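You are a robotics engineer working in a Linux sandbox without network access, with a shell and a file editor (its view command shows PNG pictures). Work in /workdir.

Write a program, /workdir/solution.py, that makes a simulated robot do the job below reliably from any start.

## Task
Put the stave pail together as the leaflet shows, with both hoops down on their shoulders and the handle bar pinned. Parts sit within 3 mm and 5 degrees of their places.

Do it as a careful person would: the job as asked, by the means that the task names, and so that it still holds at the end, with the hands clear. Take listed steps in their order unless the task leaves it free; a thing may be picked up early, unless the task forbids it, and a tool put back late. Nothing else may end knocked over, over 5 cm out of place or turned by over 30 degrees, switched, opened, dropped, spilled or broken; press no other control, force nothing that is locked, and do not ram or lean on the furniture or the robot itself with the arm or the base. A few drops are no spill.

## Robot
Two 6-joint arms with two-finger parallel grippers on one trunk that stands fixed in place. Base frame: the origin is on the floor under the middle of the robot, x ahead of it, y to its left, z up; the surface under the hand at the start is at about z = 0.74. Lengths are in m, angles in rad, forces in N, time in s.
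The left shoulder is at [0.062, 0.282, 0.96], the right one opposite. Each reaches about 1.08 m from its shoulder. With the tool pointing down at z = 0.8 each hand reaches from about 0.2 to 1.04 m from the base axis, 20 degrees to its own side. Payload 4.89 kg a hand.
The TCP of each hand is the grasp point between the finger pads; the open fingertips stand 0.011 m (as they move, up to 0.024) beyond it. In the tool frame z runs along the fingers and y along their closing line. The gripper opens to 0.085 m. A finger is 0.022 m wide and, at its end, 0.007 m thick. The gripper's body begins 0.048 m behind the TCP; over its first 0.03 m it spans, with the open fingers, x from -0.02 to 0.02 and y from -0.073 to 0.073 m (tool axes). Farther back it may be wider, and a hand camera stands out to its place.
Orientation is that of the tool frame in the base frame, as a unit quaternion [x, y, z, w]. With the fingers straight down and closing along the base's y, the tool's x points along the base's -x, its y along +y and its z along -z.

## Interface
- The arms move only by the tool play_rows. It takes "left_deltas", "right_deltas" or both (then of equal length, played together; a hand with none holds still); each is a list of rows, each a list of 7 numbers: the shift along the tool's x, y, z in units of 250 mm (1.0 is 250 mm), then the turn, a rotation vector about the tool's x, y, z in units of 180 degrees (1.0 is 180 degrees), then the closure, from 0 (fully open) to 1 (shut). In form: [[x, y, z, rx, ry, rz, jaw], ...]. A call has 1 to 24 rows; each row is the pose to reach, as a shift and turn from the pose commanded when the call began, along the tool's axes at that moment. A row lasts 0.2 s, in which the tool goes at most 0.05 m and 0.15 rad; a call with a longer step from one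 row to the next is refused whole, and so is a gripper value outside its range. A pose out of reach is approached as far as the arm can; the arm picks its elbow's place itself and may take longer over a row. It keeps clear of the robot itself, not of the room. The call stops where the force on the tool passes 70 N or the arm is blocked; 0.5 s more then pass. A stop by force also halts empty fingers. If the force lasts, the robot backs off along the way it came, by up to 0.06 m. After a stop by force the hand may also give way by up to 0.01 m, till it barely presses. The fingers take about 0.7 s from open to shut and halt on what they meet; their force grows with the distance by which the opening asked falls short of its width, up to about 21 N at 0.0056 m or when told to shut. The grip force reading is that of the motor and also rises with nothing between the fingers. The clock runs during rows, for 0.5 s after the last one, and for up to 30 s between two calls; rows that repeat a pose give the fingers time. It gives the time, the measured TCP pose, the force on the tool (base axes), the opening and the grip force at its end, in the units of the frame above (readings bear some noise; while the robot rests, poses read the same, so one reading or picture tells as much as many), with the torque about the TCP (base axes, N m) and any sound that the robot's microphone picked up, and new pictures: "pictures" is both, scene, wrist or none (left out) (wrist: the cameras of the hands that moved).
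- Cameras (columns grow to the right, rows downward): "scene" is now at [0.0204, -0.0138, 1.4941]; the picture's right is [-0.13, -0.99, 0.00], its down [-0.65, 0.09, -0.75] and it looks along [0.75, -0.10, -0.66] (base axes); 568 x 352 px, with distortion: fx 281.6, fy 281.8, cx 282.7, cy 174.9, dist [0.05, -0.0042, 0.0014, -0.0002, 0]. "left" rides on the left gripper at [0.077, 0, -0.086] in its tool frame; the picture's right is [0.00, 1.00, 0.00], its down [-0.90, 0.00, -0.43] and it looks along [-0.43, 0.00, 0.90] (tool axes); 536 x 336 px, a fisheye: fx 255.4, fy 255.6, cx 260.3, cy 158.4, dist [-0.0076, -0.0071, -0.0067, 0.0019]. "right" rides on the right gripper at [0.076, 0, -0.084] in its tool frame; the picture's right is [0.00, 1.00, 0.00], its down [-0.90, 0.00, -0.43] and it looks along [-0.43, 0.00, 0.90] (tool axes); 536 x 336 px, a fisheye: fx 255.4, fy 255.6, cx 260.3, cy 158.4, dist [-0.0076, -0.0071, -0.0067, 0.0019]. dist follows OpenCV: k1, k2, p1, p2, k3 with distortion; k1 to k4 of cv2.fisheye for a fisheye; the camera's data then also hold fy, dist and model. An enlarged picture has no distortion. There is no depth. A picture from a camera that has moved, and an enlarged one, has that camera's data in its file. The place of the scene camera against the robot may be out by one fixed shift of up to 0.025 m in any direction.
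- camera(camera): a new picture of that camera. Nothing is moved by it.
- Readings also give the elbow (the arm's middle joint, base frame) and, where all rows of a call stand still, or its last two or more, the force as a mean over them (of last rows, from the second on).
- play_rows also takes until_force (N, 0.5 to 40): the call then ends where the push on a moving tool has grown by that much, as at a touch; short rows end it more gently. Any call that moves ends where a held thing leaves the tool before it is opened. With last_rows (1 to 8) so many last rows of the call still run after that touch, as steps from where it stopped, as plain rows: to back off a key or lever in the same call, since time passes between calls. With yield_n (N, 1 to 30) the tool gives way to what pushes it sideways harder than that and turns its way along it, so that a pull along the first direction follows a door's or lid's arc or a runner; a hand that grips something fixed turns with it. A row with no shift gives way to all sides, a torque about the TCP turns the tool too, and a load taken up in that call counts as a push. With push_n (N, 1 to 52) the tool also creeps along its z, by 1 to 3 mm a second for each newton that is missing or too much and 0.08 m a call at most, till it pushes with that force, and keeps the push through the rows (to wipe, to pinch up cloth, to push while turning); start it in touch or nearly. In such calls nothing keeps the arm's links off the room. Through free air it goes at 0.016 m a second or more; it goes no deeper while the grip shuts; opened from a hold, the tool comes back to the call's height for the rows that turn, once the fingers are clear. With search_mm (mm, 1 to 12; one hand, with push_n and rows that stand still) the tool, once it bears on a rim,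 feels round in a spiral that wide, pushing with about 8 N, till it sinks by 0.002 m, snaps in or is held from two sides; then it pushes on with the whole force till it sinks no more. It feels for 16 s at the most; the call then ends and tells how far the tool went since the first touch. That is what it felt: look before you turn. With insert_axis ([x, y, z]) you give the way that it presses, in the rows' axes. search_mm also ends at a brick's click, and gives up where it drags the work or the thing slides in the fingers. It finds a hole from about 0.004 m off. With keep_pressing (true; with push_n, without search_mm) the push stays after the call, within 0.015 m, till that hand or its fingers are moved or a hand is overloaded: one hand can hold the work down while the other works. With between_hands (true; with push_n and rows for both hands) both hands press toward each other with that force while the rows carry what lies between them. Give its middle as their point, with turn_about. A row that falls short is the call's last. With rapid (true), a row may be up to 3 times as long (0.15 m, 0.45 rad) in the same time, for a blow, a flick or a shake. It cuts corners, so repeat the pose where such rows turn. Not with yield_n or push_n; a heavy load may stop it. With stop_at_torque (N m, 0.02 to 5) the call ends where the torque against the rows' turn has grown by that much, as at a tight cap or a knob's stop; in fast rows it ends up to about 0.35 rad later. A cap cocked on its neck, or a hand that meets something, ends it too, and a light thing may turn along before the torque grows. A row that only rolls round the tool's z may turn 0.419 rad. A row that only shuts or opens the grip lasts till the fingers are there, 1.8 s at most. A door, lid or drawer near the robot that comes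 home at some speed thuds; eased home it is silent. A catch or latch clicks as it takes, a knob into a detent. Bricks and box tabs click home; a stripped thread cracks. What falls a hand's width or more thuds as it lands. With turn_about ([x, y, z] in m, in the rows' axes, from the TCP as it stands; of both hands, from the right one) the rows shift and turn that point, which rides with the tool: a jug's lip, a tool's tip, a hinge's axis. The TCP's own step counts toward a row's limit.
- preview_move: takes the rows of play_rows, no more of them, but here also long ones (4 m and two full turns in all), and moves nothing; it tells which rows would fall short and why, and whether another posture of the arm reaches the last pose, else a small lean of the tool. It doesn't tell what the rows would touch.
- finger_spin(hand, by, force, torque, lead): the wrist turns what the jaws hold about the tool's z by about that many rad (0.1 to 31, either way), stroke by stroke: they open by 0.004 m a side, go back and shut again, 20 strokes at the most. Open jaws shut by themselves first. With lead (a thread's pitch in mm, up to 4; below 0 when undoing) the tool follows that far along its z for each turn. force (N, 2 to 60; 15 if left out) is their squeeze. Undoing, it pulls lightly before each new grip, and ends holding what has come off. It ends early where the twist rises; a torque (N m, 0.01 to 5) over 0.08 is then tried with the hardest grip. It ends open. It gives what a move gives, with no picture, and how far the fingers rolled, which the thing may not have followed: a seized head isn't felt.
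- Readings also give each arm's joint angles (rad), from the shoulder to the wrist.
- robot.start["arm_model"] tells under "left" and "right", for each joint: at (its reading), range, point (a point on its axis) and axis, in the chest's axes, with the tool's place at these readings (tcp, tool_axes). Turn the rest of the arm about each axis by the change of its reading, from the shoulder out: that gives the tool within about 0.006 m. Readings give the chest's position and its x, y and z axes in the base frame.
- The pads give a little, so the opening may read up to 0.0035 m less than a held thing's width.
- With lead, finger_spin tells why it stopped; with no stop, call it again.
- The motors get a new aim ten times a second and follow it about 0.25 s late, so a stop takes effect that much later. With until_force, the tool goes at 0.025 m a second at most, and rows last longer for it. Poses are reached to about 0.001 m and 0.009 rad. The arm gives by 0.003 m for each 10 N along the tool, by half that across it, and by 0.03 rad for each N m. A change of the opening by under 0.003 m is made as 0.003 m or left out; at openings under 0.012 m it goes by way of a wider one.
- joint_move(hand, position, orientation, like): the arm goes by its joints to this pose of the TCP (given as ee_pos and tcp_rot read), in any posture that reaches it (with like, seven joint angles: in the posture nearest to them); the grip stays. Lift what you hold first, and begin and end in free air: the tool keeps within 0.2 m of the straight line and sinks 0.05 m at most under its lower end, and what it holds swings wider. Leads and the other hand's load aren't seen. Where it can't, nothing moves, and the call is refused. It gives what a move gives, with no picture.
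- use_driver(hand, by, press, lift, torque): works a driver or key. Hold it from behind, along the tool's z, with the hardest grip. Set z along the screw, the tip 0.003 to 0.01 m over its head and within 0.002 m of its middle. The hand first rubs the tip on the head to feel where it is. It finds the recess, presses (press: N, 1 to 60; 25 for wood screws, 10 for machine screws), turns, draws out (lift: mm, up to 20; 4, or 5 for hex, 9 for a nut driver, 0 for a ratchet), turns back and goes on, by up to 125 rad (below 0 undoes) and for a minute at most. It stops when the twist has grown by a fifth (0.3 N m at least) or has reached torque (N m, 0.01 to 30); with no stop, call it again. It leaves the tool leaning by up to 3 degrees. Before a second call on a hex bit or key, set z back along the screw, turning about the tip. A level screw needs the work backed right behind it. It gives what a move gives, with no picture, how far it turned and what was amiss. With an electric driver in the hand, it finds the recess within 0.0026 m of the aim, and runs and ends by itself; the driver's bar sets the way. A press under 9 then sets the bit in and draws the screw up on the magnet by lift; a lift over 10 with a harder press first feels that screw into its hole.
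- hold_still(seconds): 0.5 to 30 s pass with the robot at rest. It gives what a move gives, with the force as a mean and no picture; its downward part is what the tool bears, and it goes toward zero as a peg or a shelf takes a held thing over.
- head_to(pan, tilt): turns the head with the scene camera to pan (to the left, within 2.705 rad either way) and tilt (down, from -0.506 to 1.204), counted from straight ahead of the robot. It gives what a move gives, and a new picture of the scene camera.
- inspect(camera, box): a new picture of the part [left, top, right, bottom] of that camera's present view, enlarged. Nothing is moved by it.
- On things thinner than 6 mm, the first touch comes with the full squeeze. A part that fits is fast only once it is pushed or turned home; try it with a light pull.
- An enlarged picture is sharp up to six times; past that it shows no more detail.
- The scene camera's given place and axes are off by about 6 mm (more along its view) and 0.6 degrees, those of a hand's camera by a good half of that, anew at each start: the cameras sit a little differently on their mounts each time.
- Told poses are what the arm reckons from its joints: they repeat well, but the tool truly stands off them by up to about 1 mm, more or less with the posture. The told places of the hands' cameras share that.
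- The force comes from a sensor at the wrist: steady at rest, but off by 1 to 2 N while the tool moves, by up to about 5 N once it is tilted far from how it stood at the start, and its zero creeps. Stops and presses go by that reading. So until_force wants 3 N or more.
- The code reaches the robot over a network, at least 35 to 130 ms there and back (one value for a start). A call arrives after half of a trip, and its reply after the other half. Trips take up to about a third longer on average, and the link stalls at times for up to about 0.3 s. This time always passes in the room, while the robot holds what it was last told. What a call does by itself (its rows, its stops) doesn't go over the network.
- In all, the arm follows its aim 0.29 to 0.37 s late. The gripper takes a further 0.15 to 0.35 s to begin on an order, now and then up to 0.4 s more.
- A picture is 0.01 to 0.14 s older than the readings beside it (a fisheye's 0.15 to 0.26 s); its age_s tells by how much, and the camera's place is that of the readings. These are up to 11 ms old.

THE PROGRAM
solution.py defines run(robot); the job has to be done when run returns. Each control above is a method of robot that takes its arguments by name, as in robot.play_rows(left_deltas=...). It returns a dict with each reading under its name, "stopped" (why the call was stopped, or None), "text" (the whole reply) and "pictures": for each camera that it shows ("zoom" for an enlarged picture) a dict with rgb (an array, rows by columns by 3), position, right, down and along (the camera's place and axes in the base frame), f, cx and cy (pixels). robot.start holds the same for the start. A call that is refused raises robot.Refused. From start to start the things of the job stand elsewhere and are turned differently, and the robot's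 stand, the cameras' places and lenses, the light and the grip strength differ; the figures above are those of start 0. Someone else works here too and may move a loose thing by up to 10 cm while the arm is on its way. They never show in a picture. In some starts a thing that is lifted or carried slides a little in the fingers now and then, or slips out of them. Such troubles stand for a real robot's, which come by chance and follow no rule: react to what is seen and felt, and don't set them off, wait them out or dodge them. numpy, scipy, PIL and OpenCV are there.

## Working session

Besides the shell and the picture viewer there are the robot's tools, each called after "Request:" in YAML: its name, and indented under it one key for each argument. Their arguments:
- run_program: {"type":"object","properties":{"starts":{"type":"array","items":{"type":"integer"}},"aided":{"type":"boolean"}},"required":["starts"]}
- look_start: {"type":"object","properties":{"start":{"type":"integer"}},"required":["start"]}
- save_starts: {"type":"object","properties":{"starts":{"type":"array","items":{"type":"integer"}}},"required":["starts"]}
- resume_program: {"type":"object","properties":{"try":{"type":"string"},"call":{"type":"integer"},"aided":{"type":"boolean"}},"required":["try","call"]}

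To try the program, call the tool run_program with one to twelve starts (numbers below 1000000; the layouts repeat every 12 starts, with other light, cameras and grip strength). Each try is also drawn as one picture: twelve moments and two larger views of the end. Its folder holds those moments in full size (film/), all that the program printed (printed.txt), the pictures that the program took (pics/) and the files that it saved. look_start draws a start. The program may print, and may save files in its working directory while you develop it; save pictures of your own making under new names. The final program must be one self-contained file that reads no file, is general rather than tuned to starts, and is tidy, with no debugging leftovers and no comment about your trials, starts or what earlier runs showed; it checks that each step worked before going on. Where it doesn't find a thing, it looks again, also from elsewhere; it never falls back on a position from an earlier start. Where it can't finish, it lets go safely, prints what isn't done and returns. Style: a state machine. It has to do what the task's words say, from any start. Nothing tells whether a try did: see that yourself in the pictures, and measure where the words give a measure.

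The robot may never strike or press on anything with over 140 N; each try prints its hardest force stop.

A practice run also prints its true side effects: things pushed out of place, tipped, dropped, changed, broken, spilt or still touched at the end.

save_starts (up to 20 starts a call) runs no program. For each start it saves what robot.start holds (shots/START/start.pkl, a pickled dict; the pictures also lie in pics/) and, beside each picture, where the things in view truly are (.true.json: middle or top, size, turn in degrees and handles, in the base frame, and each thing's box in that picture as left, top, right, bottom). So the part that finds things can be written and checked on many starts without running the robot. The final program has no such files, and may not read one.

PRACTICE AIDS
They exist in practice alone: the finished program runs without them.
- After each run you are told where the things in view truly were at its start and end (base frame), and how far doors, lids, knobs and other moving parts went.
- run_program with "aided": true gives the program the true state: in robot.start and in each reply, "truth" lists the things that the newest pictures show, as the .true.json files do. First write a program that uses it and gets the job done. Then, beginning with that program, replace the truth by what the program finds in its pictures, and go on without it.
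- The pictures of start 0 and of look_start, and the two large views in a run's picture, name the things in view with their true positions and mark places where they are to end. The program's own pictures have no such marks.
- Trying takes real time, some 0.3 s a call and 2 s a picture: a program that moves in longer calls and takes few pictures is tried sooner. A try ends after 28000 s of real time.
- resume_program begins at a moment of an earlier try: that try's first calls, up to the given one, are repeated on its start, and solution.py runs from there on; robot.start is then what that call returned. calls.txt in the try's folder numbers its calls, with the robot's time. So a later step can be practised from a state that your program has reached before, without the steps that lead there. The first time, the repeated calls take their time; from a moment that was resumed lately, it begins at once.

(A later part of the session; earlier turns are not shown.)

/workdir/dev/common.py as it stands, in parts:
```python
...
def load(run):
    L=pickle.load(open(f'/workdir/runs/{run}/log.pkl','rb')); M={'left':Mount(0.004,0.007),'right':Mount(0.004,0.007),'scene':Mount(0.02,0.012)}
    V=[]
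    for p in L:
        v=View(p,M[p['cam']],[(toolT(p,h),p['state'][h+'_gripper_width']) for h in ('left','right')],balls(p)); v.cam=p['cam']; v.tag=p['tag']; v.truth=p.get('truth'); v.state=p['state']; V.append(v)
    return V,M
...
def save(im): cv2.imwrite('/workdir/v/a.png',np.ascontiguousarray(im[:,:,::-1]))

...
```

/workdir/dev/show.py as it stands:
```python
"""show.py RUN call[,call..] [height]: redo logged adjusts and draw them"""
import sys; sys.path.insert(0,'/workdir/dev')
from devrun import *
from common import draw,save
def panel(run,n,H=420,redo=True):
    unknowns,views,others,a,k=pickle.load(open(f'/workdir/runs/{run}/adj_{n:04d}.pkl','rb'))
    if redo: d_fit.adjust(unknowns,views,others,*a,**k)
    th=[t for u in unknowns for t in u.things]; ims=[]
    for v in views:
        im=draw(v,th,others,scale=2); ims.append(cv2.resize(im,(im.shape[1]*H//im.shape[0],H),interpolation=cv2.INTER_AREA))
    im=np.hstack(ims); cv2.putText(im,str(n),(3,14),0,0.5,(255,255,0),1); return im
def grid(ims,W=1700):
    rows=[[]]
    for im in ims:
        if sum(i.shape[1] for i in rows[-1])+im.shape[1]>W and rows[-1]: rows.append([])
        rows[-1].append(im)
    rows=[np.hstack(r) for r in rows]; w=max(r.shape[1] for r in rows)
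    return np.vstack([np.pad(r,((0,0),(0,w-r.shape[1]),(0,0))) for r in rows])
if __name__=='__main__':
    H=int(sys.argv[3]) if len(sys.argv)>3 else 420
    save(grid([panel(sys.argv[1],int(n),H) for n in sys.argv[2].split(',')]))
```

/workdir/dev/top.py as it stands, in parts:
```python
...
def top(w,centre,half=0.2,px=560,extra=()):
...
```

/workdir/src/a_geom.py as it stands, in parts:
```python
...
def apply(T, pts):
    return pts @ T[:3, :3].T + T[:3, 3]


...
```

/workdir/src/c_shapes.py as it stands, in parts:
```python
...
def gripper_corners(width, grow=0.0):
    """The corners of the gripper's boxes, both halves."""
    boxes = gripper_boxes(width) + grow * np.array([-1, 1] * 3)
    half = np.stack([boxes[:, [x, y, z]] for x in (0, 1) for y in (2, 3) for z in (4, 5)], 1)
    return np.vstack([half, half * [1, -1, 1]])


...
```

Request:
run_program:
  starts: [48,54,45,47]
  aided: true

```text
start 48: the program ran to its end; ended at 1140 s after 757 calls; force stops 0; side effects: none; picture: runs/033_start48/film.png
truly, at the start (base frame, m): pail bottom middle [0.66, 0.02, 0.754], turned -90.0 degrees; short stave middle [0.796, -0.153, 0.753], turned 1.0 degrees; short stave middle [0.624, -0.158, 0.8], turned -65.0 degrees; short stave middle [0.722, -0.298, 0.809], turned -59.0 degrees; long stave middle [0.845, -0.19, 0.746], turned -171.0 degrees; short stave middle [0.884, -0.072, 0.79], turned -71.0 degrees; short stave middle [0.808, -0.384, 0.8], turned 139.0 degrees; short stave middle [0.818, 0.128, 0.8], turned -122.0 degrees; short stave middle [0.823, 0.213, 0.8], turned 32.0 degrees; short stave middle [0.471, 0.234, 0.8], turned 58.0 degrees; long stave middle [0.793, 0.071, 0.829], turned 26.0 degrees; short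 stave middle [0.541, -0.077, 0.8], turned -48.0 degrees; short stave middle [0.75, 0.393, 0.8], turned -50.0 degrees; wide hoop middle [0.553, 0.364, 0.752], turned 100.0 degrees; narrow hoop middle [0.545, -0.332, 0.747], turned 112.0 degrees; handle bar middle [0.535, 0.163, 0.747], turned 5.0 degrees
truly, at the end (base frame, m): pail bottom middle [0.66, 0.02, 0.754], turned -90.0 degrees; short stave middle [0.598, 0.055, 0.814], turned -120.0 degrees; short stave middle [0.625, -0.043, 0.814], turned -29.0 degrees; short stave middle [0.697, -0.042, 0.814], turned 30.0 degrees; long stave middle [0.66, 0.092, 0.843], turned -180.0 degrees; short stave middle [0.589, 0.019, 0.814], turned -90.0 degrees; short stave middle [0.722, -0.016, 0.814], turned 60.0 degrees; short stave middle [0.696, 0.082, 0.814], turned 151.0 degrees; short stave middle [0.624, 0.082, 0.814], turned -149.0 degrees; short stave middle [0.722, 0.057, 0.814], turned 121.0 degrees; long stave middle [0.661, -0.053, 0.843], turned 0.0 degrees; short stave middle [0.732, 0.02, 0.814], turned 90.0 degrees; short stave middle [0.599, -0.017, 0.814], turned -60.0 degrees; wide hoop middle [0.661, 0.02, 0.808], turned 43.0 degrees; narrow hoop middle [0.661, 0.02, 0.849], turned 67.0 degrees; handle bar middle [0.661, 0.014, 0.909], turned -90.0 degrees
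pick: the short stave is not where it should be
The pail is together.

start 54: the program ran to its end; ended at 2963 s after 1709 calls; force stops 0; side effects: none; picture: runs/033_start54/film.png
truly, at the start (base frame, m): pail bottom middle [0.661, 0.043, 0.754], turned 12.0 degrees; short stave middle [0.708, -0.373, 0.8], turned -156.0 degrees; short stave middle [0.885, -0.063, 0.8], turned -127.0 degrees; short stave middle [0.824, -0.367, 0.8], turned 101.0 degrees; long stave middle [0.616, -0.343, 0.753], turned 175.0 degrees; short stave middle [0.761, -0.049, 0.759], turned 11.0 degrees; short stave middle [0.701, -0.091, 0.8], turned 5.0 degrees; short stave middle [0.857, 0.052, 0.8], turned -157.0 degrees; short stave middle [0.783, 0.056, 0.756], turned 174.0 degrees; short stave middle [0.877, 0.294, 0.8], turned 86.0 degrees; long stave middle [0.797, 0.141, 0.757], turned 105.0 degrees; short stave middle [0.819, 0.441, 0.8], turned 80.0 degrees; short stave middle [0.812, 0.032, 0.747], turned -11.0 degrees; wide hoop middle [0.586, 0.341, 0.752], turned 30.0 degrees; narrow hoop middle [0.571, -0.214, 0.747], turned -176.0 degrees; handle bar middle [0.51, 0.078, 0.747], turned 100.0 degrees
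truly, at the end (base frame, m): pail bottom middle [0.661, 0.043, 0.754], turned 12.0 degrees; short stave middle [0.683, 0.111, 0.814], turned 162.0 degrees; short stave middle [0.731, 0.059, 0.814], turned 103.0 degrees; short stave middle [0.71, -0.011, 0.814], turned 42.0 degrees; long stave middle [0.645, 0.113, 0.843], turned -168.0 degrees; short stave middle [0.613, 0.096, 0.814], turned -138.0 degrees; short stave middle [0.73, 0.022, 0.814], turned 73.0 degrees; short stave middle [0.591, 0.028, 0.814], turned -78.0 degrees; short stave middle [0.64, -0.026, 0.814], turned -18.0 degrees; short stave middle [0.714, 0.091, 0.814], turned 132.0 degrees; long stave middle [0.676, -0.028, 0.843], turned 12.0 degrees; short stave middle [0.593, 0.065, 0.814], turned -108.0 degrees; short stave middle [0.608, -0.006, 0.814], turned -48.0 degrees; wide hoop middle [0.66, 0.043, 0.808], turned -50.0 degrees; narrow hoop middle [0.661, 0.043, 0.849], turned -147.0 degrees; handle bar middle [0.662, 0.037, 0.909], turned -78.0 degrees
park: stopped in row 15 (left hand): the held thing left the tool; the commanded pose is now the measured one
Once more: the short stave has shifted in the hand
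pick: the short stave is not where it should be
Once more: the short stave has shifted in the hand
The pail is together.

start 45: the program ran to its end; ended at 776 s after 551 calls; force stops 0; side effects: none; picture: runs/033_start45/film.png
truly, at the start (base frame, m): pail bottom middle [0.76, 0.07, 0.754], turned -90.0 degrees; short stave middle [0.923, -0.296, 0.8], turned 152.0 degrees; short stave middle [0.889, -0.352, 0.8], turned -81.0 degrees; short stave middle [0.663, -0.088, 0.8], turned 12.0 degrees; long stave middle [0.913, -0.172, 0.757], turned -102.0 degrees; short stave middle [0.679, -0.153, 0.8], turned 136.0 degrees; short stave middle [0.921, 0.007, 0.8], turned 5.0 degrees; short stave middle [0.87, 0.374, 0.809], turned 60.0 degrees; short stave middle [0.972, 0.453, 0.8], turned 48.0 degrees; short stave middle [0.863, 0.191, 0.8], turned 34.0 degrees; long stave middle [0.97, 0.383, 0.754], turned -35.0 degrees; short stave middle [0.936, 0.081, 0.8], turned -94.0 degrees; short stave middle [0.911, 0.135, 0.8], turned 23.0 degrees; wide hoop middle [0.658, 0.413, 0.752], turned -160.0 degrees; narrow hoop middle [0.647, -0.294, 0.747], turned -84.0 degrees; handle bar middle [0.598, 0.12, 0.747], turned 88.0 degrees
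truly, at the end (base frame, m): pail bottom middle [0.76, 0.07, 0.754], turned -90.0 degrees; short stave middle [0.725, 0.133, 0.814], turned -151.0 degrees; short stave middle [0.698, 0.035, 0.814], turned -60.0 degrees; short stave middle [0.795, 0.007, 0.814], turned 29.0 degrees; long stave middle [0.761, 0.142, 0.843], turned 179.0 degrees; short stave middle [0.822, 0.033, 0.814], turned 59.0 degrees; short stave middle [0.689, 0.071, 0.814], turned -91.0 degrees; short stave middle [0.797, 0.131, 0.814], turned 150.0 degrees; short stave middle [0.724, 0.008, 0.814], turned -31.0 degrees; short stave middle [0.823, 0.104, 0.814], turned 119.0 degrees; long stave middle [0.759, -0.002, 0.843], turned -1.0 degrees; short stave middle [0.698, 0.107, 0.814], turned -121.0 degrees; short stave middle [0.832, 0.068, 0.814], turned 89.0 degrees; wide hoop middle [0.761, 0.07, 0.808], turned 125.0 degrees; narrow hoop middle [0.76, 0.07, 0.85], turned -115.0 degrees; handle bar middle [0.76, 0.065, 0.909], turned -91.0 degrees
Once more: the short stave has shifted in the hand
The pail is together.

start 47: the program ran to its end; ended at 754 s after 524 calls; force stops 0; side effects: none; picture: runs/033_start47/film.png
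truly, at the start (base frame, m): pail bottom middle [0.71, 0.07, 0.754], turned -90.0 degrees; short stave middle [0.901, -0.254, 0.8], turned -168.0 degrees; short stave middle [0.865, -0.047, 0.8], turned -125.0 degrees; short stave middle [0.734, -0.288, 0.8], turned 96.0 degrees; long stave middle [0.658, -0.31, 0.753], turned -180.0 degrees; short stave middle [0.569, 0.112, 0.8], turned 161.0 degrees; short stave middle [0.861, 0.135, 0.8], turned 148.0 degrees; short stave middle [0.767, 0.193, 0.8], turned -67.0 degrees; short stave middle [0.839, 0.07, 0.8], turned 163.0 degrees; short stave middle [0.81, 0.433, 0.8], turned -118.0 degrees; long stave middle [0.872, 0.378, 0.746], turned 5.0 degrees; short stave middle [0.559, 0.162, 0.8], turned 132.0 degrees; short stave middle [0.708, 0.44, 0.8], turned -137.0 degrees; wide hoop middle [0.548, 0.393, 0.752], turned -49.0 degrees; narrow hoop middle [0.592, -0.19, 0.747], turned -90.0 degrees; handle bar middle [0.474, -0.112, 0.747], turned 91.0 degrees
truly, at the end (base frame, m): pail bottom middle [0.71, 0.07, 0.754], turned -90.0 degrees; short stave middle [0.674, 0.132, 0.814], turned -150.0 degrees; short stave middle [0.648, 0.106, 0.814], turned -120.0 degrees; short stave middle [0.638, 0.071, 0.814], turned -91.0 degrees; long stave middle [0.71, 0.142, 0.843], turned 180.0 degrees; short stave middle [0.746, 0.133, 0.814], turned 151.0 degrees; short stave middle [0.772, 0.107, 0.814], turned 121.0 degrees; short stave middle [0.675, 0.007, 0.814], turned -29.0 degrees; short stave middle [0.747, 0.008, 0.814], turned 30.0 degrees; short stave middle [0.648, 0.033, 0.814], turned -59.0 degrees; long stave middle [0.711, -0.003, 0.843], turned 1.0 degrees; short stave middle [0.773, 0.036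, 0.814], turned 60.0 degrees; short stave middle [0.782, 0.071, 0.814], turned 91.0 degrees; wide hoop middle [0.71, 0.07, 0.808], turned -152.0 degrees; narrow hoop middle [0.71, 0.07, 0.85], turned -104.0 degrees; handle bar middle [0.71, 0.064, 0.909], turned -90.0 degrees
Once more: the short stave has shifted in the hand
The pail is together.
```

```bash
cd /workdir; dev/sm 033 30 220; grep '^\[' runs/033_start54/log.txt | awk '{print $1,$2,$3,$4,$5,$6,$7,$8,$9,$10}' | head -120
```

```text
== 033_start45 92 states; last: END 775.5
!! retry [145] the short stave has shifted in the hand [ 4.1  0.5 -4.1 -0.4 12.1 -8.2]
   OFF [('short', [0.822, 0.106, 0.814], 0, 3)]
   OFF [('short', [0.795, 0.007, 0.814], 0, 3)]
   OFF [('bottom', [0.76, 0.07, 0.754], 0, 3), ('short', [0.795, 0.007, 0.814], 0, 3), ('short', [0.822, 0.033, 0.814], 0, 4), ('short', [0.823, 0.104, 0.814], 0, 3), ('long', [0.759, -0.002, 0.843], 0, 3), ('short', [0.
== 033_start47 89 states; last: END 754.0
!! retry [223] the short stave has shifted in the hand [ -0.5   1.6  -1.7   1.8 -47.1 -16.4]
== 033_start48 103 states; last: END 1139.8
   OFF [('short', [0.796, -0.153, 0.753], 90, 6)]
   OFF [('short', [0.796, -0.153, 0.753], 90, 6)]
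   OFF [('short', [0.796, -0.153, 0.753], 90, 6)]
   OFF [('short', [0.803, -0.152, 0.748], 90, 5), ('short', [0.852, -0.028, 0.748], 90, 69)]
   OFF [('short', [0.803, -0.152, 0.748], 90, 5), ('short', [0.852, -0.028, 0.748], 90, 69)]
   OFF [('short', [0.803, -0.152, 0.748], 90, 5), ('short', [0.852, -0.028, 0.748], 90, 69)]
   OFF [('short', [0.803, -0.152, 0.748], 90, 5), ('short', [0.852, -0.028, 0.748], 90, 69)]
   OFF [('short', [0.803, -0.152, 0.748], 90, 5), ('short', [0.852, -0.028, 0.748], 90, 69)]
   OFF [('short', [0.803, -0.152, 0.748], 90, 5), ('short', [0.852, -0.028, 0.748], 90, 69)]
   OFF [('short', [0.803, -0.152, 0.748], 90, 5), ('short', [0.852, -0.028, 0.748], 90, 69)]
   OFF [('short', [0.803, -0.152, 0.748], 90, 5), ('short', [0.852, -0.028, 0.748], 90, 69)]
   OFF [('short', [0.803, -0.152, 0.748], 90, 5), ('short', [0.852, -0.028, 0.748], 90, 69)]
!! TROUBLE [413] pick: the short stave is not where it should be [19.2, 59.3]
   OFF [('short', [0.803, -0.152, 0.748], 90, 5), ('short', [0.852, -0.028, 0.748], 90, 67)]
   OFF [('wide', [0.661, 0.02, 0.808], 0, 3), ('narrow', [0.66, 0.02, 0.85], 0, 4)]
== 033_start54 146 states; last: END 2962.9
   SOUND 78 ['heard: thud']
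!! TROUBLE [78] park: stopped in row 15 (left hand): the held thing left the tool; the commanded pose is now the measured one [0.0, 85.3]
   OFF [('short', [0.845, 0.491, 0.757], 93, 71), ('short', [0.783, 0.056, 0.755], 90, 4), ('short', [0.883, 0.413, 0.748], 90, 87)]
   OFF [('short', [0.84, 0.493, 0.755], 90, 93), ('short', [0.783, 0.056, 0.755], 90, 3)]
   OFF [('short', [0.84, 0.493, 0.755], 90, 93)]
!! retry [1259] the short stave has shifted in the hand [  0.2  -0.1  -1.    4.7 -40.1  -0. ]
   OFF [('short', [0.837, 0.495, 0.748], 90, 8)]
!! TROUBLE [1468] pick: the short stave is not where it should be [28.9, 18.9]
   OFF [('short', [0.837, 0.495, 0.748], 90, 9)]
!! retry [1567] the short stave has shifted in the hand [  0.    0.1  -1.1  -1.9 -28.   32.2]
[0] t=0 cpu=0 survey      
[64] t=116 cpu=31 clear_site      
[64] t=116 cpu=36 pick left short [0.857 0.052 0.8 ]
[76] t=135 cpu=37 park      
[78] t=141 cpu=37 recover      
[83] t=149 cpu=37 survey      
[206] t=391 cpu=115 clear_site      
[206] t=391 cpu=129 drag left short [0.812 0.032 0.749] shift=[39.3
[216] t=424 cpu=129 survey      
[339] t=664 cpu=207 clear_site      
[339] t=664 cpu=211 pick right short [0.785 0.056 0.748] final=False
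[351] t=684 cpu=211 park      
[359] t=698 cpu=212 clear_site      
[359] t=698 cpu=213 drag left long [0.797 0.141 0.757] shift=[
[369] t=718 cpu=213 survey      
[434] t=842 cpu=245 clear_site      
[434] t=842 cpu=247 drag left short [ 0.761 -0.049 0.759]
[444] t=864 cpu=247 survey      
[508] t=982 cpu=274 clear_site      
[508] t=982 cpu=275 pick right pin [ 0.629 -0.082 0.747]
[519] t=997 cpu=276 park      
[526] t=1008 cpu=276 clear_site      
[526] t=1008 cpu=277 drag left long [0.798 0.141 0.757] shift=[
[536] t=1030 cpu=278 survey      
[601] t=1149 cpu=306 clear_site      
[601] t=1149 cpu=307 drag left long [0.798 0.142 0.756] shift=[
[611] t=1168 cpu=307 survey      
[676] t=1289 cpu=338 clear_site      
[676] t=1289 cpu=339 drag left long [0.798 0.142 0.756] shift=[
[686] t=1308 cpu=339 survey      
[751] t=1430 cpu=371 clear_site      
[751] t=1430 cpu=372 drag left long [0.798 0.142 0.756] shift=[
[761] t=1449 cpu=373 survey      
[826] t=1568 cpu=403 clear_site      
[826] t=1568 cpu=404 drag left long [0.799 0.142 0.756] shift=[
[836] t=1588 cpu=405 survey      
[901] t=1708 cpu=434 clear_site      
[901] t=1708 cpu=436 drag left long [0.799 0.142 0.756] shift=[
[911] t=1727 cpu=436 survey      
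[976] t=1845 cpu=466 clear_site      
[976] t=1845 cpu=467 drag left long [0.799 0.142 0.756] shift=[
[986] t=1865 cpu=468 survey      
[1051] t=1984 cpu=496 clear_site      
[1051] t=1984 cpu=498 drag left long [0.799 0.143 0.756] shift=[
[1061] t=2004 cpu=498 survey      
[1126] t=2122 cpu=527 clear_site      
[1126] t=2122 cpu=528 choose      
[1126] t=2122 cpu=528 pick right long [ 0.617 -0.343 0.753]
[1137] t=2138 cpu=529 hand_over      
[1150] t=2159 cpu=530 carry      
[1155] t=2164 cpu=530 set_stave slot 0    
[1158] t=2170 cpu=530 inspect      
[1161] t=2170 cpu=530 choose      
[1161] t=2170 cpu=531 pick right long [0.799 0.143 0.756] final=False
[1173] t=2187 cpu=531 hand_over      
[1187] t=2208 cpu=532 carry      
[1192] t=2214 cpu=532 set_stave slot 6    
[1195] t=2219 cpu=532 inspect      
[1198] t=2219 cpu=533 choose      
[1198] t=2219 cpu=534 pick right short [ 0.709 -0.373 0.8
[1208] t=2235 cpu=534 carry      
[1214] t=2245 cpu=535 set_stave slot 11    
[1217] t=2252 cpu=535 inspect      
[1220] t=2252 cpu=535 choose      
[1220] t=2252 cpu=536 pick right short [ 0.824 -0.368 0.8
[1230] t=2267 cpu=537 carry      
[1236] t=2277 cpu=537 set_stave slot 7    
[1239] t=2284 cpu=537 inspect      
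[1242] t=2284 cpu=538 choose      
[1242] t=2284 cpu=538 pick left short [0.877 0.294 0.8 ]
[1255] t=2307 cpu=539 carry      
[1259] t=2311 cpu=540 carry      
[1264] t=2315 cpu=540 set_stave slot 10    
[1267] t=2321 cpu=540 inspect      
[1270] t=2321 cpu=541 choose      
[1270] t=2321 cpu=541 pick right short [ 0.702 -0.091 0.8
[1282] t=2337 cpu=541 carry      
[1287] t=2345 cpu=542 set_stave slot 8    
[1290] t=2352 cpu=542 inspect      
[1293] t=2352 cpu=543 choose      
[1293] t=2352 cpu=543 pick right short [ 0.885 -0.063 0.8
[1305] t=2365 cpu=544 carry      
[1311] t=2374 cpu=544 set_stave slot 9    
[1314] t=2380 cpu=544 inspect      
[1317] t=2380 cpu=545 choose      
[1317] t=2380 cpu=546 pick right short [ 0.716 -0.491 0.748]
[1327] t=2397 cpu=547 hand_over      
[1341] t=2418 cpu=548 carry      
[1346] t=2424 cpu=548 set_stave slot 5    
[1349] t=2431 cpu=548 inspect      
[1352] t=2431 cpu=549 choose      
[1352] t=2431 cpu=553 pick left short [ 0.79 -0.028 0.748]
[1364] t=2449 cpu=553 hand_over      
[1378] t=2473 cpu=555 carry      
[1383] t=2480 cpu=555 set_stave slot 1    
[1386] t=2487 cpu=555 inspect      
[1389] t=2487 cpu=556 choose      
[1389] t=2487 cpu=557 pick right short [0.851 0.025 0.748] final=False
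[1401] t=2502 cpu=557 hand_over      
[1415] t=2525 cpu=558 carry      
[1420] t=2532 cpu=559 set_stave slot 4    
[1423] t=2539 cpu=559 inspect      
[1426] t=2539 cpu=560 choose      
[1426] t=2539 cpu=560 pick left short [0.884 0.412 0.747] final=False
[1438] t=2554 cpu=560 hand_over      
[1451] t=2577 cpu=561 carry      
[1457] t=2588 cpu=562 set_stave slot 2    
[1460] t=2595 cpu=562 inspect      
[1463] t=2595 cpu=563 choose      
[1463] t=2595 cpu=563 pick left short [0.84 0.493 0.755] final=False
[1468] t=2605 cpu=564 recover      
[1468] t=2605 cpu=564 survey      
[1533] t=2721 cpu=591 clear_site      
[1533] t=2721 cpu=591 choose      
[1533] t=2721 cpu=591 pick left short [0.837 0.494 0.75 ]
[1538] t=2728 cpu=591 clear_site      
[1538] t=2728 cpu=591 choose      
[1538] t=2728 cpu=592 pick left short [0.837 0.494 0.748] final=False
[1549] t=2739 cpu=592 hand_over      
[1563] t=2763 cpu=593 carry      
```

```bash
cd /workdir; grep -n -A4 "drag left long" runs/033_start54/log.txt | cut -c1-200 | head -50; sed -n '76,84p' runs/033_start54/calls.txt; sed -n 1,16p runs/033_start54/log.txt | cut -c1-200; cat > /tmp/t.py <<'E'
import sys; sys.path.insert(0,'/workdir/dev')
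from show import *
from top import top
job,name=pickle.load(open(f'/workdir/runs/033_start54/ck_0601.pkl','rb'))
p=job.plan; print(p.thing.T.round(3),p.T.round(3),p.shift)
ims=[top(job.world,p.thing.middle,0.16,520,[apply(p.T,c) for c in gripper_corners(0.0)[[0,11]]])]
ims+= [panel('033_start54',607,520)]
save(grid(ims,2400))
E
ls runs/033_start54/adj_06*; OMP_NUM_THREADS=1 python /tmp/t.py
```

```text
33:[359] t=698 cpu=213 drag left long [0.797 0.141 0.757] shift=[ 38.6 -10.5   0. ] cost=0.7
34-   closed 361 0.0 [ 0.3 -0.5 -0.9]
35-   adj 365 3 views long [-0.1  0.1 -0.2  6.3  0.9  1.5] s=0.87 v=384
36-   stop 367 stopped in row 12 (left hand): touch; the commanded pose now lies on the row's line, as fa l [ 0.1 -0.8 -0.7] [0.7978 0.1415 0.791 ]
37-[369] t=718 cpu=213 survey 
--
55:[526] t=1008 cpu=277 drag left long [0.798 0.141 0.757] shift=[ 38.2 -11.7   0. ] cost=0.7
56-   closed 528 0.0 [ 0.2 -0.7 -0.8]
57-   adj 532 3 views long [ 0.1 -0.2 -0.3  9.9  2.1  1.6] s=0.87 v=383
58-   stop 534 stopped in row 11 (left hand): touch; the commanded pose now lies on the row's line, as fa l [-0.2 -0.6 -0.1] [0.7974 0.1411 0.7901]
59-[536] t=1030 cpu=278 survey 
--
62:[601] t=1149 cpu=307 drag left long [0.798 0.142 0.756] shift=[ 37.9 -12.7   0. ] cost=0.7
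63-   closed 603 0.0 [ 0.2 -0.7 -1.1]
64-   adj 607 3 views long [-0.  -0.2 -0.3  8.9  3.2  1.5] s=0.87 v=381
65-   stop 609 stopped in row 11 (left hand): touch; the commanded pose now lies on the row's line, as fa l [-0.4 -1.1 -0.6] [0.7981 0.1407 0.7895]
66-[611] t=1168 cpu=307 survey 
--
69:[676] t=1289 cpu=339 drag left long [0.798 0.142 0.756] shift=[ 37.7 -13.3   0. ] cost=0.7
70-   closed 678 0.0 [ 0.  -0.3 -1. ]
71-   adj 682 3 views long [-0.2 -0.2 -0.2  8.7  1.6  1.3] s=0.88 v=388
72-   stop 684 stopped in row 11 (left hand): touch; the commanded pose now lies on the row's line, as fa l [-0.1 -0.8 -0.8] [0.7979 0.1417 0.7897]
73-[686] t=1308 cpu=339 survey 
--
76:[751] t=1430 cpu=372 drag left long [0.798 0.142 0.756] shift=[ 37.6 -13.7   0. ] cost=0.7
77-   closed 753 0.0 [-0.1 -0.7 -0.6]
78-   adj 757 3 views long [ 0.2 -0.2 -0.1  6.7  1.5  0.9] s=0.88 v=385
79-   stop 759 stopped in row 12 (left hand): touch; the commanded pose now lies on the row's line, as fa l [-0.5 -0.7 -0.7] [0.7986 0.1413 0.7889]
80-[761] t=1449 cpu=373 survey 
--
83:[826] t=1568 cpu=404 drag left long [0.799 0.142 0.756] shift=[ 37.4 -14.2   0. ] cost=0.8
84-   closed 828 0.0 [-0.1 -0.8 -0.6]
85-   adj 832 3 views long [-0.2  0.  -0.4  8.6  3.1  0.7] s=0.88 v=391
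86-   stop 834 stopped in row 12 (left hand): touch; the commanded pose now lies on the row's line, as fa l [-0.7 -1.1  0. ] [0.7984 0.1419 0.789 ]
87-[836] t=1588 cpu=405 survey 
--
90:[901] t=1708 cpu=436 drag left long [0.799 0.142 0.756] shift=[ 37.2 -14.6   0. ] cost=0.9
91-   closed 903 0.0 [-0.3 -0.5 -0.4]
92-   adj 907 3 views long [-0.2 -0.2 -0.3  8.7  2.7  0.5] s=0.88 v=384
93-   stop 909 stopped in row 11 (left hand): touch; the commanded pose now lies on the row's line, as fa l [-1.1 -1.2  0.3] [0.7988 0.1414 0.7884]
94-[911] t=1727 cpu=436 survey 
--
97:[976] t=1845 cpu=467 drag left long [0.799 0.142 0.756] shift=[ 37.1 -15.    0. ] cost=1.0
98-   closed 978 0.0 [-0.8 -0.7 -0.1]
99-   adj 982 3 views long [-0.1 -0.2  0.   8.6  3.   0.3] s=0.87 v=388
100-   stop 984 stopped in row 11 (left hand): touch; the commanded pose now lies on the row's line, as fa l [-1.3 -1.   0.4] [0.7989 0.1419 0.7885]
101-[986] t=1865 cpu=468 survey 
--
104:[1051] t=1984 cpu=498 drag left long [0.799 0.143 0.756] shift=[ 36.9 -15.4   0. ] cost=1.0
105-   closed 1053 0.0 [-1.1 -1.1  0. ]
76 135.8 s inspect
77 137.1 s play_rows
78 141.0 s play_rows
79 146.6 s play_rows
80 148.9 s play_rows
81 149.0 s inspect
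82 149.2 s inspect
83 149.4 s inspect
84 150.9 s play_rows
[0] t=0 cpu=0 survey 
   found {'bottom': [0.72], 'wide': [0.66], 'narrow': [0.58], 'short': [0.87, 0.8, 0.83, 0.87, 0.81, 0.71, 0.76, 0.69, 0.67, 0.69], 'long': [0.88, 0.87], 'bar': [0.77], 'pin': [0.81], 'rack': [0.68, 0
[64] t=116 cpu=31 clear_site 
[64] t=116 cpu=36 pick left short [0.857 0.052 0.8  ] final=True cost=0.0 along=[ 0.  0. -1.] closing=[0. 1. 0.] z=117 open=30 park=True
   adj 69 3 views short [ 0.1  0.2 -0.  -0.  -0.  -6.6] s=0.80 v=287
   closed 72 10.5 [-0.4 -0.2  0.1]
   adj 76 3 views short [-1.  -0.1  1.4 -2.1  4.4 -7.7] s=0.83 v=211
[76] t=135 cpu=37 park 
   stop 78 stopped in row 15 (left hand): the held thing left the tool; the commanded pose is now the l [ 0.  -0.7 -0.1] [0.7493 0.4812 1.049 ]
   SOUND 78 ['heard: thud']
!! TROUBLE [78] park: stopped in row 15 (left hand): the held thing left the tool; the commanded pose is now the measured one [0.0, 85.3]
   OFF [('short', [0.845, 0.491, 0.757], 93, 71), ('short', [0.783, 0.056, 0.755], 90, 4), ('short', [0.883, 0.413, 0.748], 90, 87)]
[78] t=141 cpu=37 recover 
[83] t=149 cpu=37 survey 
   found {'bottom': [0.72], 'wide': [0.65], 'narrow': [0.6], 'short': [0.87, 0.82, 0.86, 0.83, 0.72, 0.65, 0.67, 0.7, 0.89], 'long': [0.89, 0.88], 'bar': [0.79], 'pin': [0.82], 'rack': [0.67, 0.65], '
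   OFF [('short', [0.84, 0.493, 0.755], 90, 93), ('short', [0.783, 0.056, 0.755], 90, 3)]
runs/033_start54/adj_0607.pkl
runs/033_start54/adj_0682.pkl
[[ 0.157  0.122 -0.98   0.884]
 [-0.773 -0.603 -0.198  0.164]
 [-0.615  0.788 -0.001  0.75 ]
 [ 0.     0.     0.     1.   ]] [[-0.98  -0.198  0.     0.798]
 [-0.198  0.98   0.     0.142]
 [ 0.     0.    -1.     0.792]
 [ 0.     0.     0.     1.   ]] [ 0.0379 -0.0127  0.    ]
```

View /workdir/v/a.png

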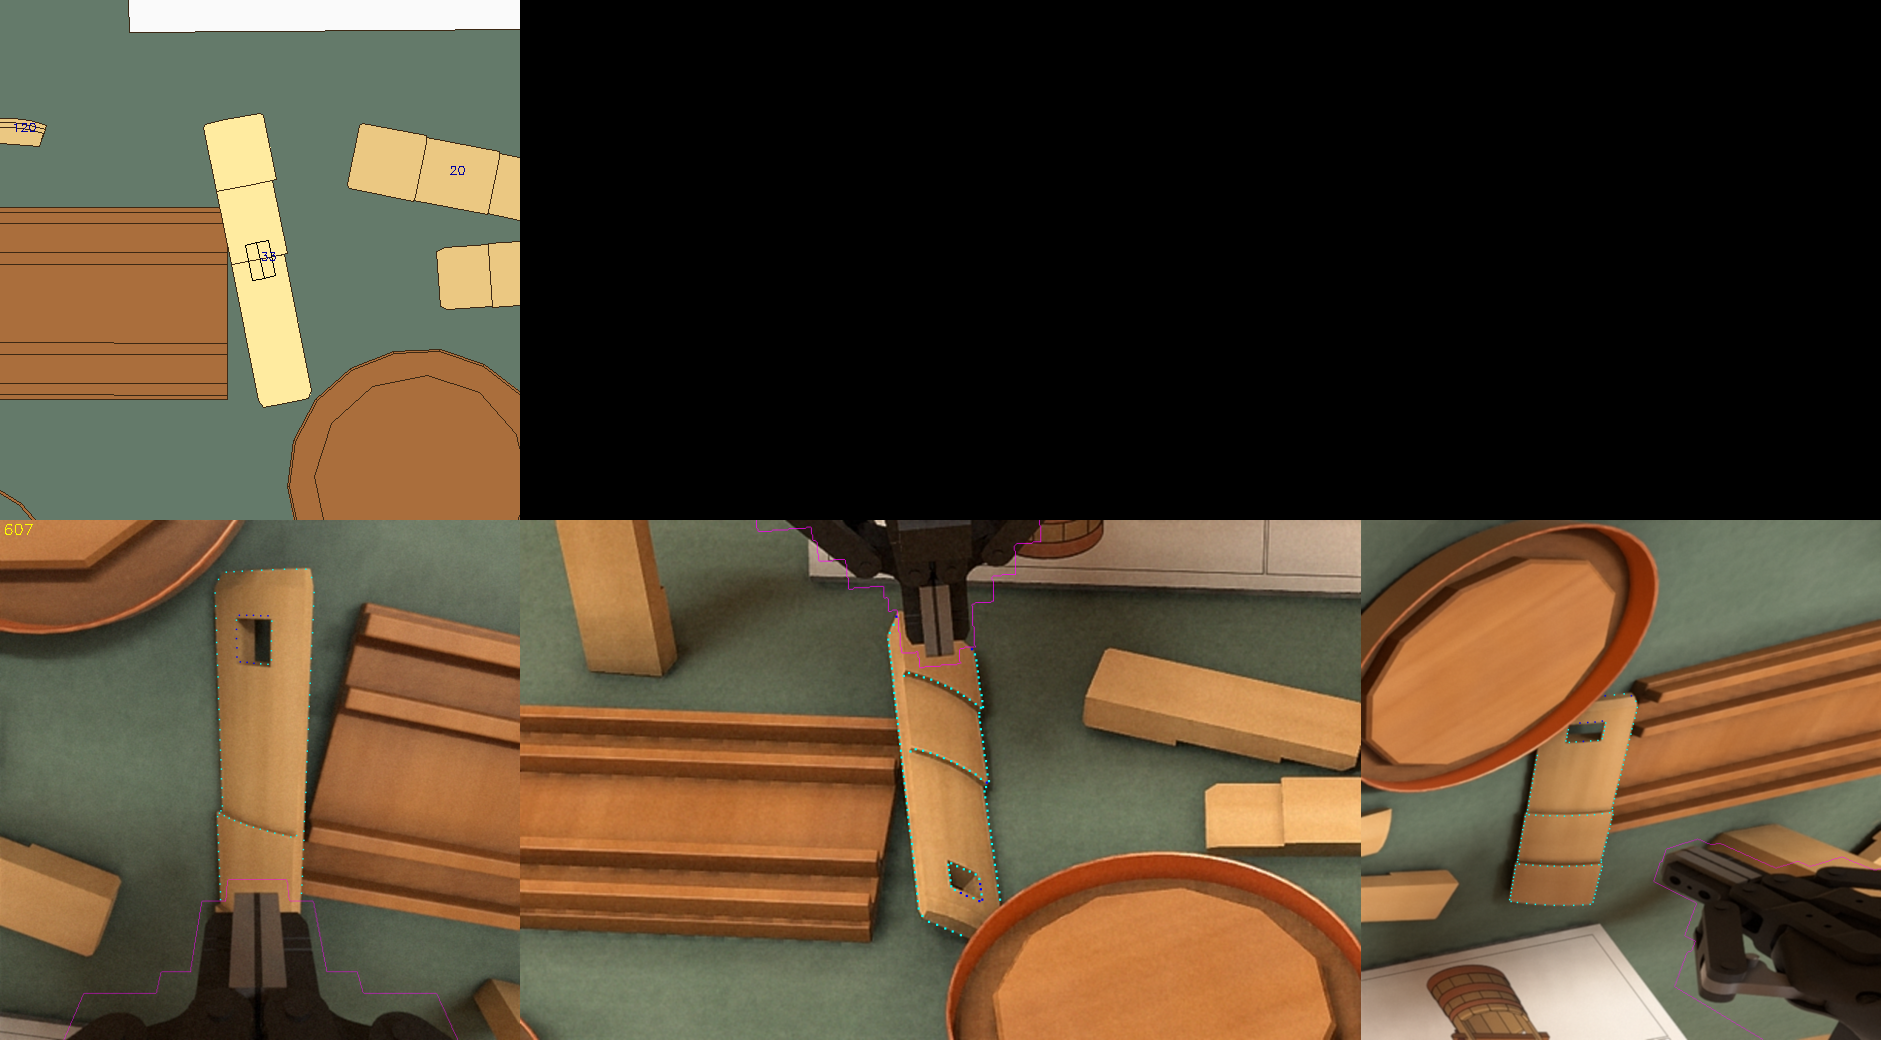

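```bash
cd /workdir; grep -h "stray.*wide" runs/03[0-3]_*/log.txt | sed 's/.*\(.wide.: [0-9.]*.*min score\).*) \({.*\)/\1 \2/' | cut -c1-170 | head -60
```

```text
'wide': 0.3} min score {'wide': 0.46}
'wide': 0.6, 'narrow': 1.1} min score {'wide': 0.56, 'narrow': 0.57}
'wide': 0.4, 'narrow': 0.7, 'bar': 2.9} min score {'wide': 0.71, 'narrow': 0.64, 'bar': 0.8}
'wide': 0.2, 'narrow': 0.5, 'bar': 2.5, 'pin': 0.7} min score {'wide': 0.67, 'narrow': 0.69, 'bar': 0.83, 'pin': 0.87}
'wide': 0.5} min score {'wide': 0.54}
'wide': 0.5, 'narrow': 0.5} min score {'wide': 0.61, 'narrow': 0.57}
'wide': 0.5, 'narrow': 0.5, 'bar': 2.2} min score {'wide': 0.74, 'narrow': 0.66, 'bar': 0.79}
'wide': 0.7, 'narrow': 0.6, 'bar': 2.4, 'pin': 0.6} min score {'wide': 0.66, 'narrow': 0.66, 'bar': 0.86, 'pin': 0.78}
'wide': 0.9} min score {'wide': 0.68}
'wide': 0.9, 'narrow': 1.1} min score {'wide': 0.7, 'narrow': 0.64}
'wide': 0.2, 'narrow': 0.4, 'bar': 1.6} min score {'wide': 0.71, 'narrow': 0.63, 'bar': 0.81}
'wide': 0.1, 'narrow': 0.4, 'bar': 1.6, 'pin': 0.5} min score {'wide': 0.63, 'narrow': 0.7, 'bar': 0.84, 'pin': 0.87}
'wide': 0.4} min score {'wide': 0.47}
'wide': 0.8, 'narrow': 0.4} min score {'wide': 0.65, 'narrow': 0.42}
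'wide': 0.5, 'narrow': 0.6, 'bar': 1.8} min score {'wide': 0.72, 'narrow': 0.61, 'bar': 0.79}
'wide': 0.3, 'narrow': 0.5, 'bar': 4.0, 'pin': 0.9} min score {'wide': 0.62, 'narrow': 0.64, 'bar': 0.85, 'pin': 0.85}
'wide': 0.3, 'narrow': 0.9, 'bar': 2.5, 'pin': 0.9} min score {'wide': 0.62, 'narrow': 0.66, 'bar': 0.88, 'pin': 0.87}
'wide': 0.5} min score {'wide': 0.63}
'wide': 0.6} min score {'wide': 0.74}
'wide': 0.8, 'narrow': 1.2} min score {'wide': 0.72, 'narrow': 0.69}
'wide': 0.7, 'narrow': 0.9, 'bar': 2.2} min score {'wide': 0.67, 'narrow': 0.65, 'bar': 0.8}
'wide': 0.7, 'narrow': 0.9, 'bar': 2.3, 'pin': 0.6} min score {'wide': 0.72, 'narrow': 0.67, 'bar': 0.85, 'pin': 0.83}
'wide': 0.9} min score {'wide': 0.67}
'wide': 1.0, 'narrow': 1.0} min score {'wide': 0.66, 'narrow': 0.65}
'wide': 0.4, 'narrow': 0.9, 'bar': 1.5} min score {'wide': 0.77, 'narrow': 0.74, 'bar': 0.81}
'wide': 0.2, 'narrow': 0.4, 'bar': 1.7, 'pin': 0.2} min score {'wide': 0.62, 'narrow': 0.59, 'bar': 0.8, 'pin': 0.84}
'wide': 0.1} min score {'wide': 0.6}
'wide': 0.1, 'narrow': 0.1} min score {'wide': 0.74, 'narrow': 0.72}
'wide': 0.4, 'narrow': 0.4, 'bar': 2.2} min score {'wide': 0.71, 'narrow': 0.63, 'bar': 0.76}
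'wide': 0.3, 'narrow': 0.4, 'bar': 2.2, 'pin': 0.4} min score {'wide': 0.54, 'narrow': 0.61, 'bar': 0.73, 'pin': 0.82}
'wide': 0.1} min score {'wide': 0.65}
'wide': 0.1, 'narrow': 0.3} min score {'wide': 0.75, 'narrow': 0.69}
'wide': 0.2, 'narrow': 0.3, 'bar': 2.2} min score {'wide': 0.75, 'narrow': 0.66, 'bar': 0.79}
'wide': 0.3, 'narrow': 0.7, 'bar': 1.8, 'pin': 0.6} min score {'wide': 0.71, 'narrow': 0.64, 'bar': 0.81, 'pin': 0.83}
```

```bash
cd /workdir; ls start0/pics; python - <<'E'
import json,glob
f=glob.glob('/workdir/shots/0/pics/*scene.true.json')[0]
d=json.load(open(f)); print(type(d)); th=d if isinstance(d,list) else d.get('things',d)
for t in th:
    if t['name'] in('handle bar','long stave','pail bottom','wide hoop'): print(t)
E
```

```text
000_left.json
000_left.png
000_right.json
000_right.png
000_scene.json
000_scene.png
<class 'dict'>
{'name': 'pail bottom', 'centre': [0.66, 0.02, 0.754], 'size': [0.168, 0.168, 0.028], 'yaw': -90.0, 'tilt': 0, 'foot_top_z': [0.74, 0.768], 'box': [224, 191, 274, 233]}
{'name': 'long stave', 'centre': [0.845, -0.19, 0.746], 'size': [0.041, 0.016, 0.178], 'yaw': -171.0, 'tilt': 92, 'foot_top_z': [0.734, 0.758], 'box': [278, 163, 323, 179]}
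{'name': 'long stave', 'centre': [0.793, 0.071, 0.829], 'size': [0.041, 0.016, 0.178], 'yaw': 27.0, 'tilt': 0, 'foot_top_z': [0.74, 0.918], 'box': [225, 147, 238, 191]}
{'name': 'wide hoop', 'centre': [0.553, 0.364, 0.752], 'size': [0.161, 0.161, 0.024], 'yaw': 100.0, 'tilt': 0, 'foot_top_z': [0.74, 0.764], 'box': [100, 226, 164, 278]}
{'name': 'handle bar', 'centre': [0.534, 0.163, 0.747], 'size': [0.194, 0.03, 0.014], 'yaw': 5.0, 'tilt': 0, 'foot_top_z': [0.74, 0.754], 'box': [198, 223, 210, 281]}
```

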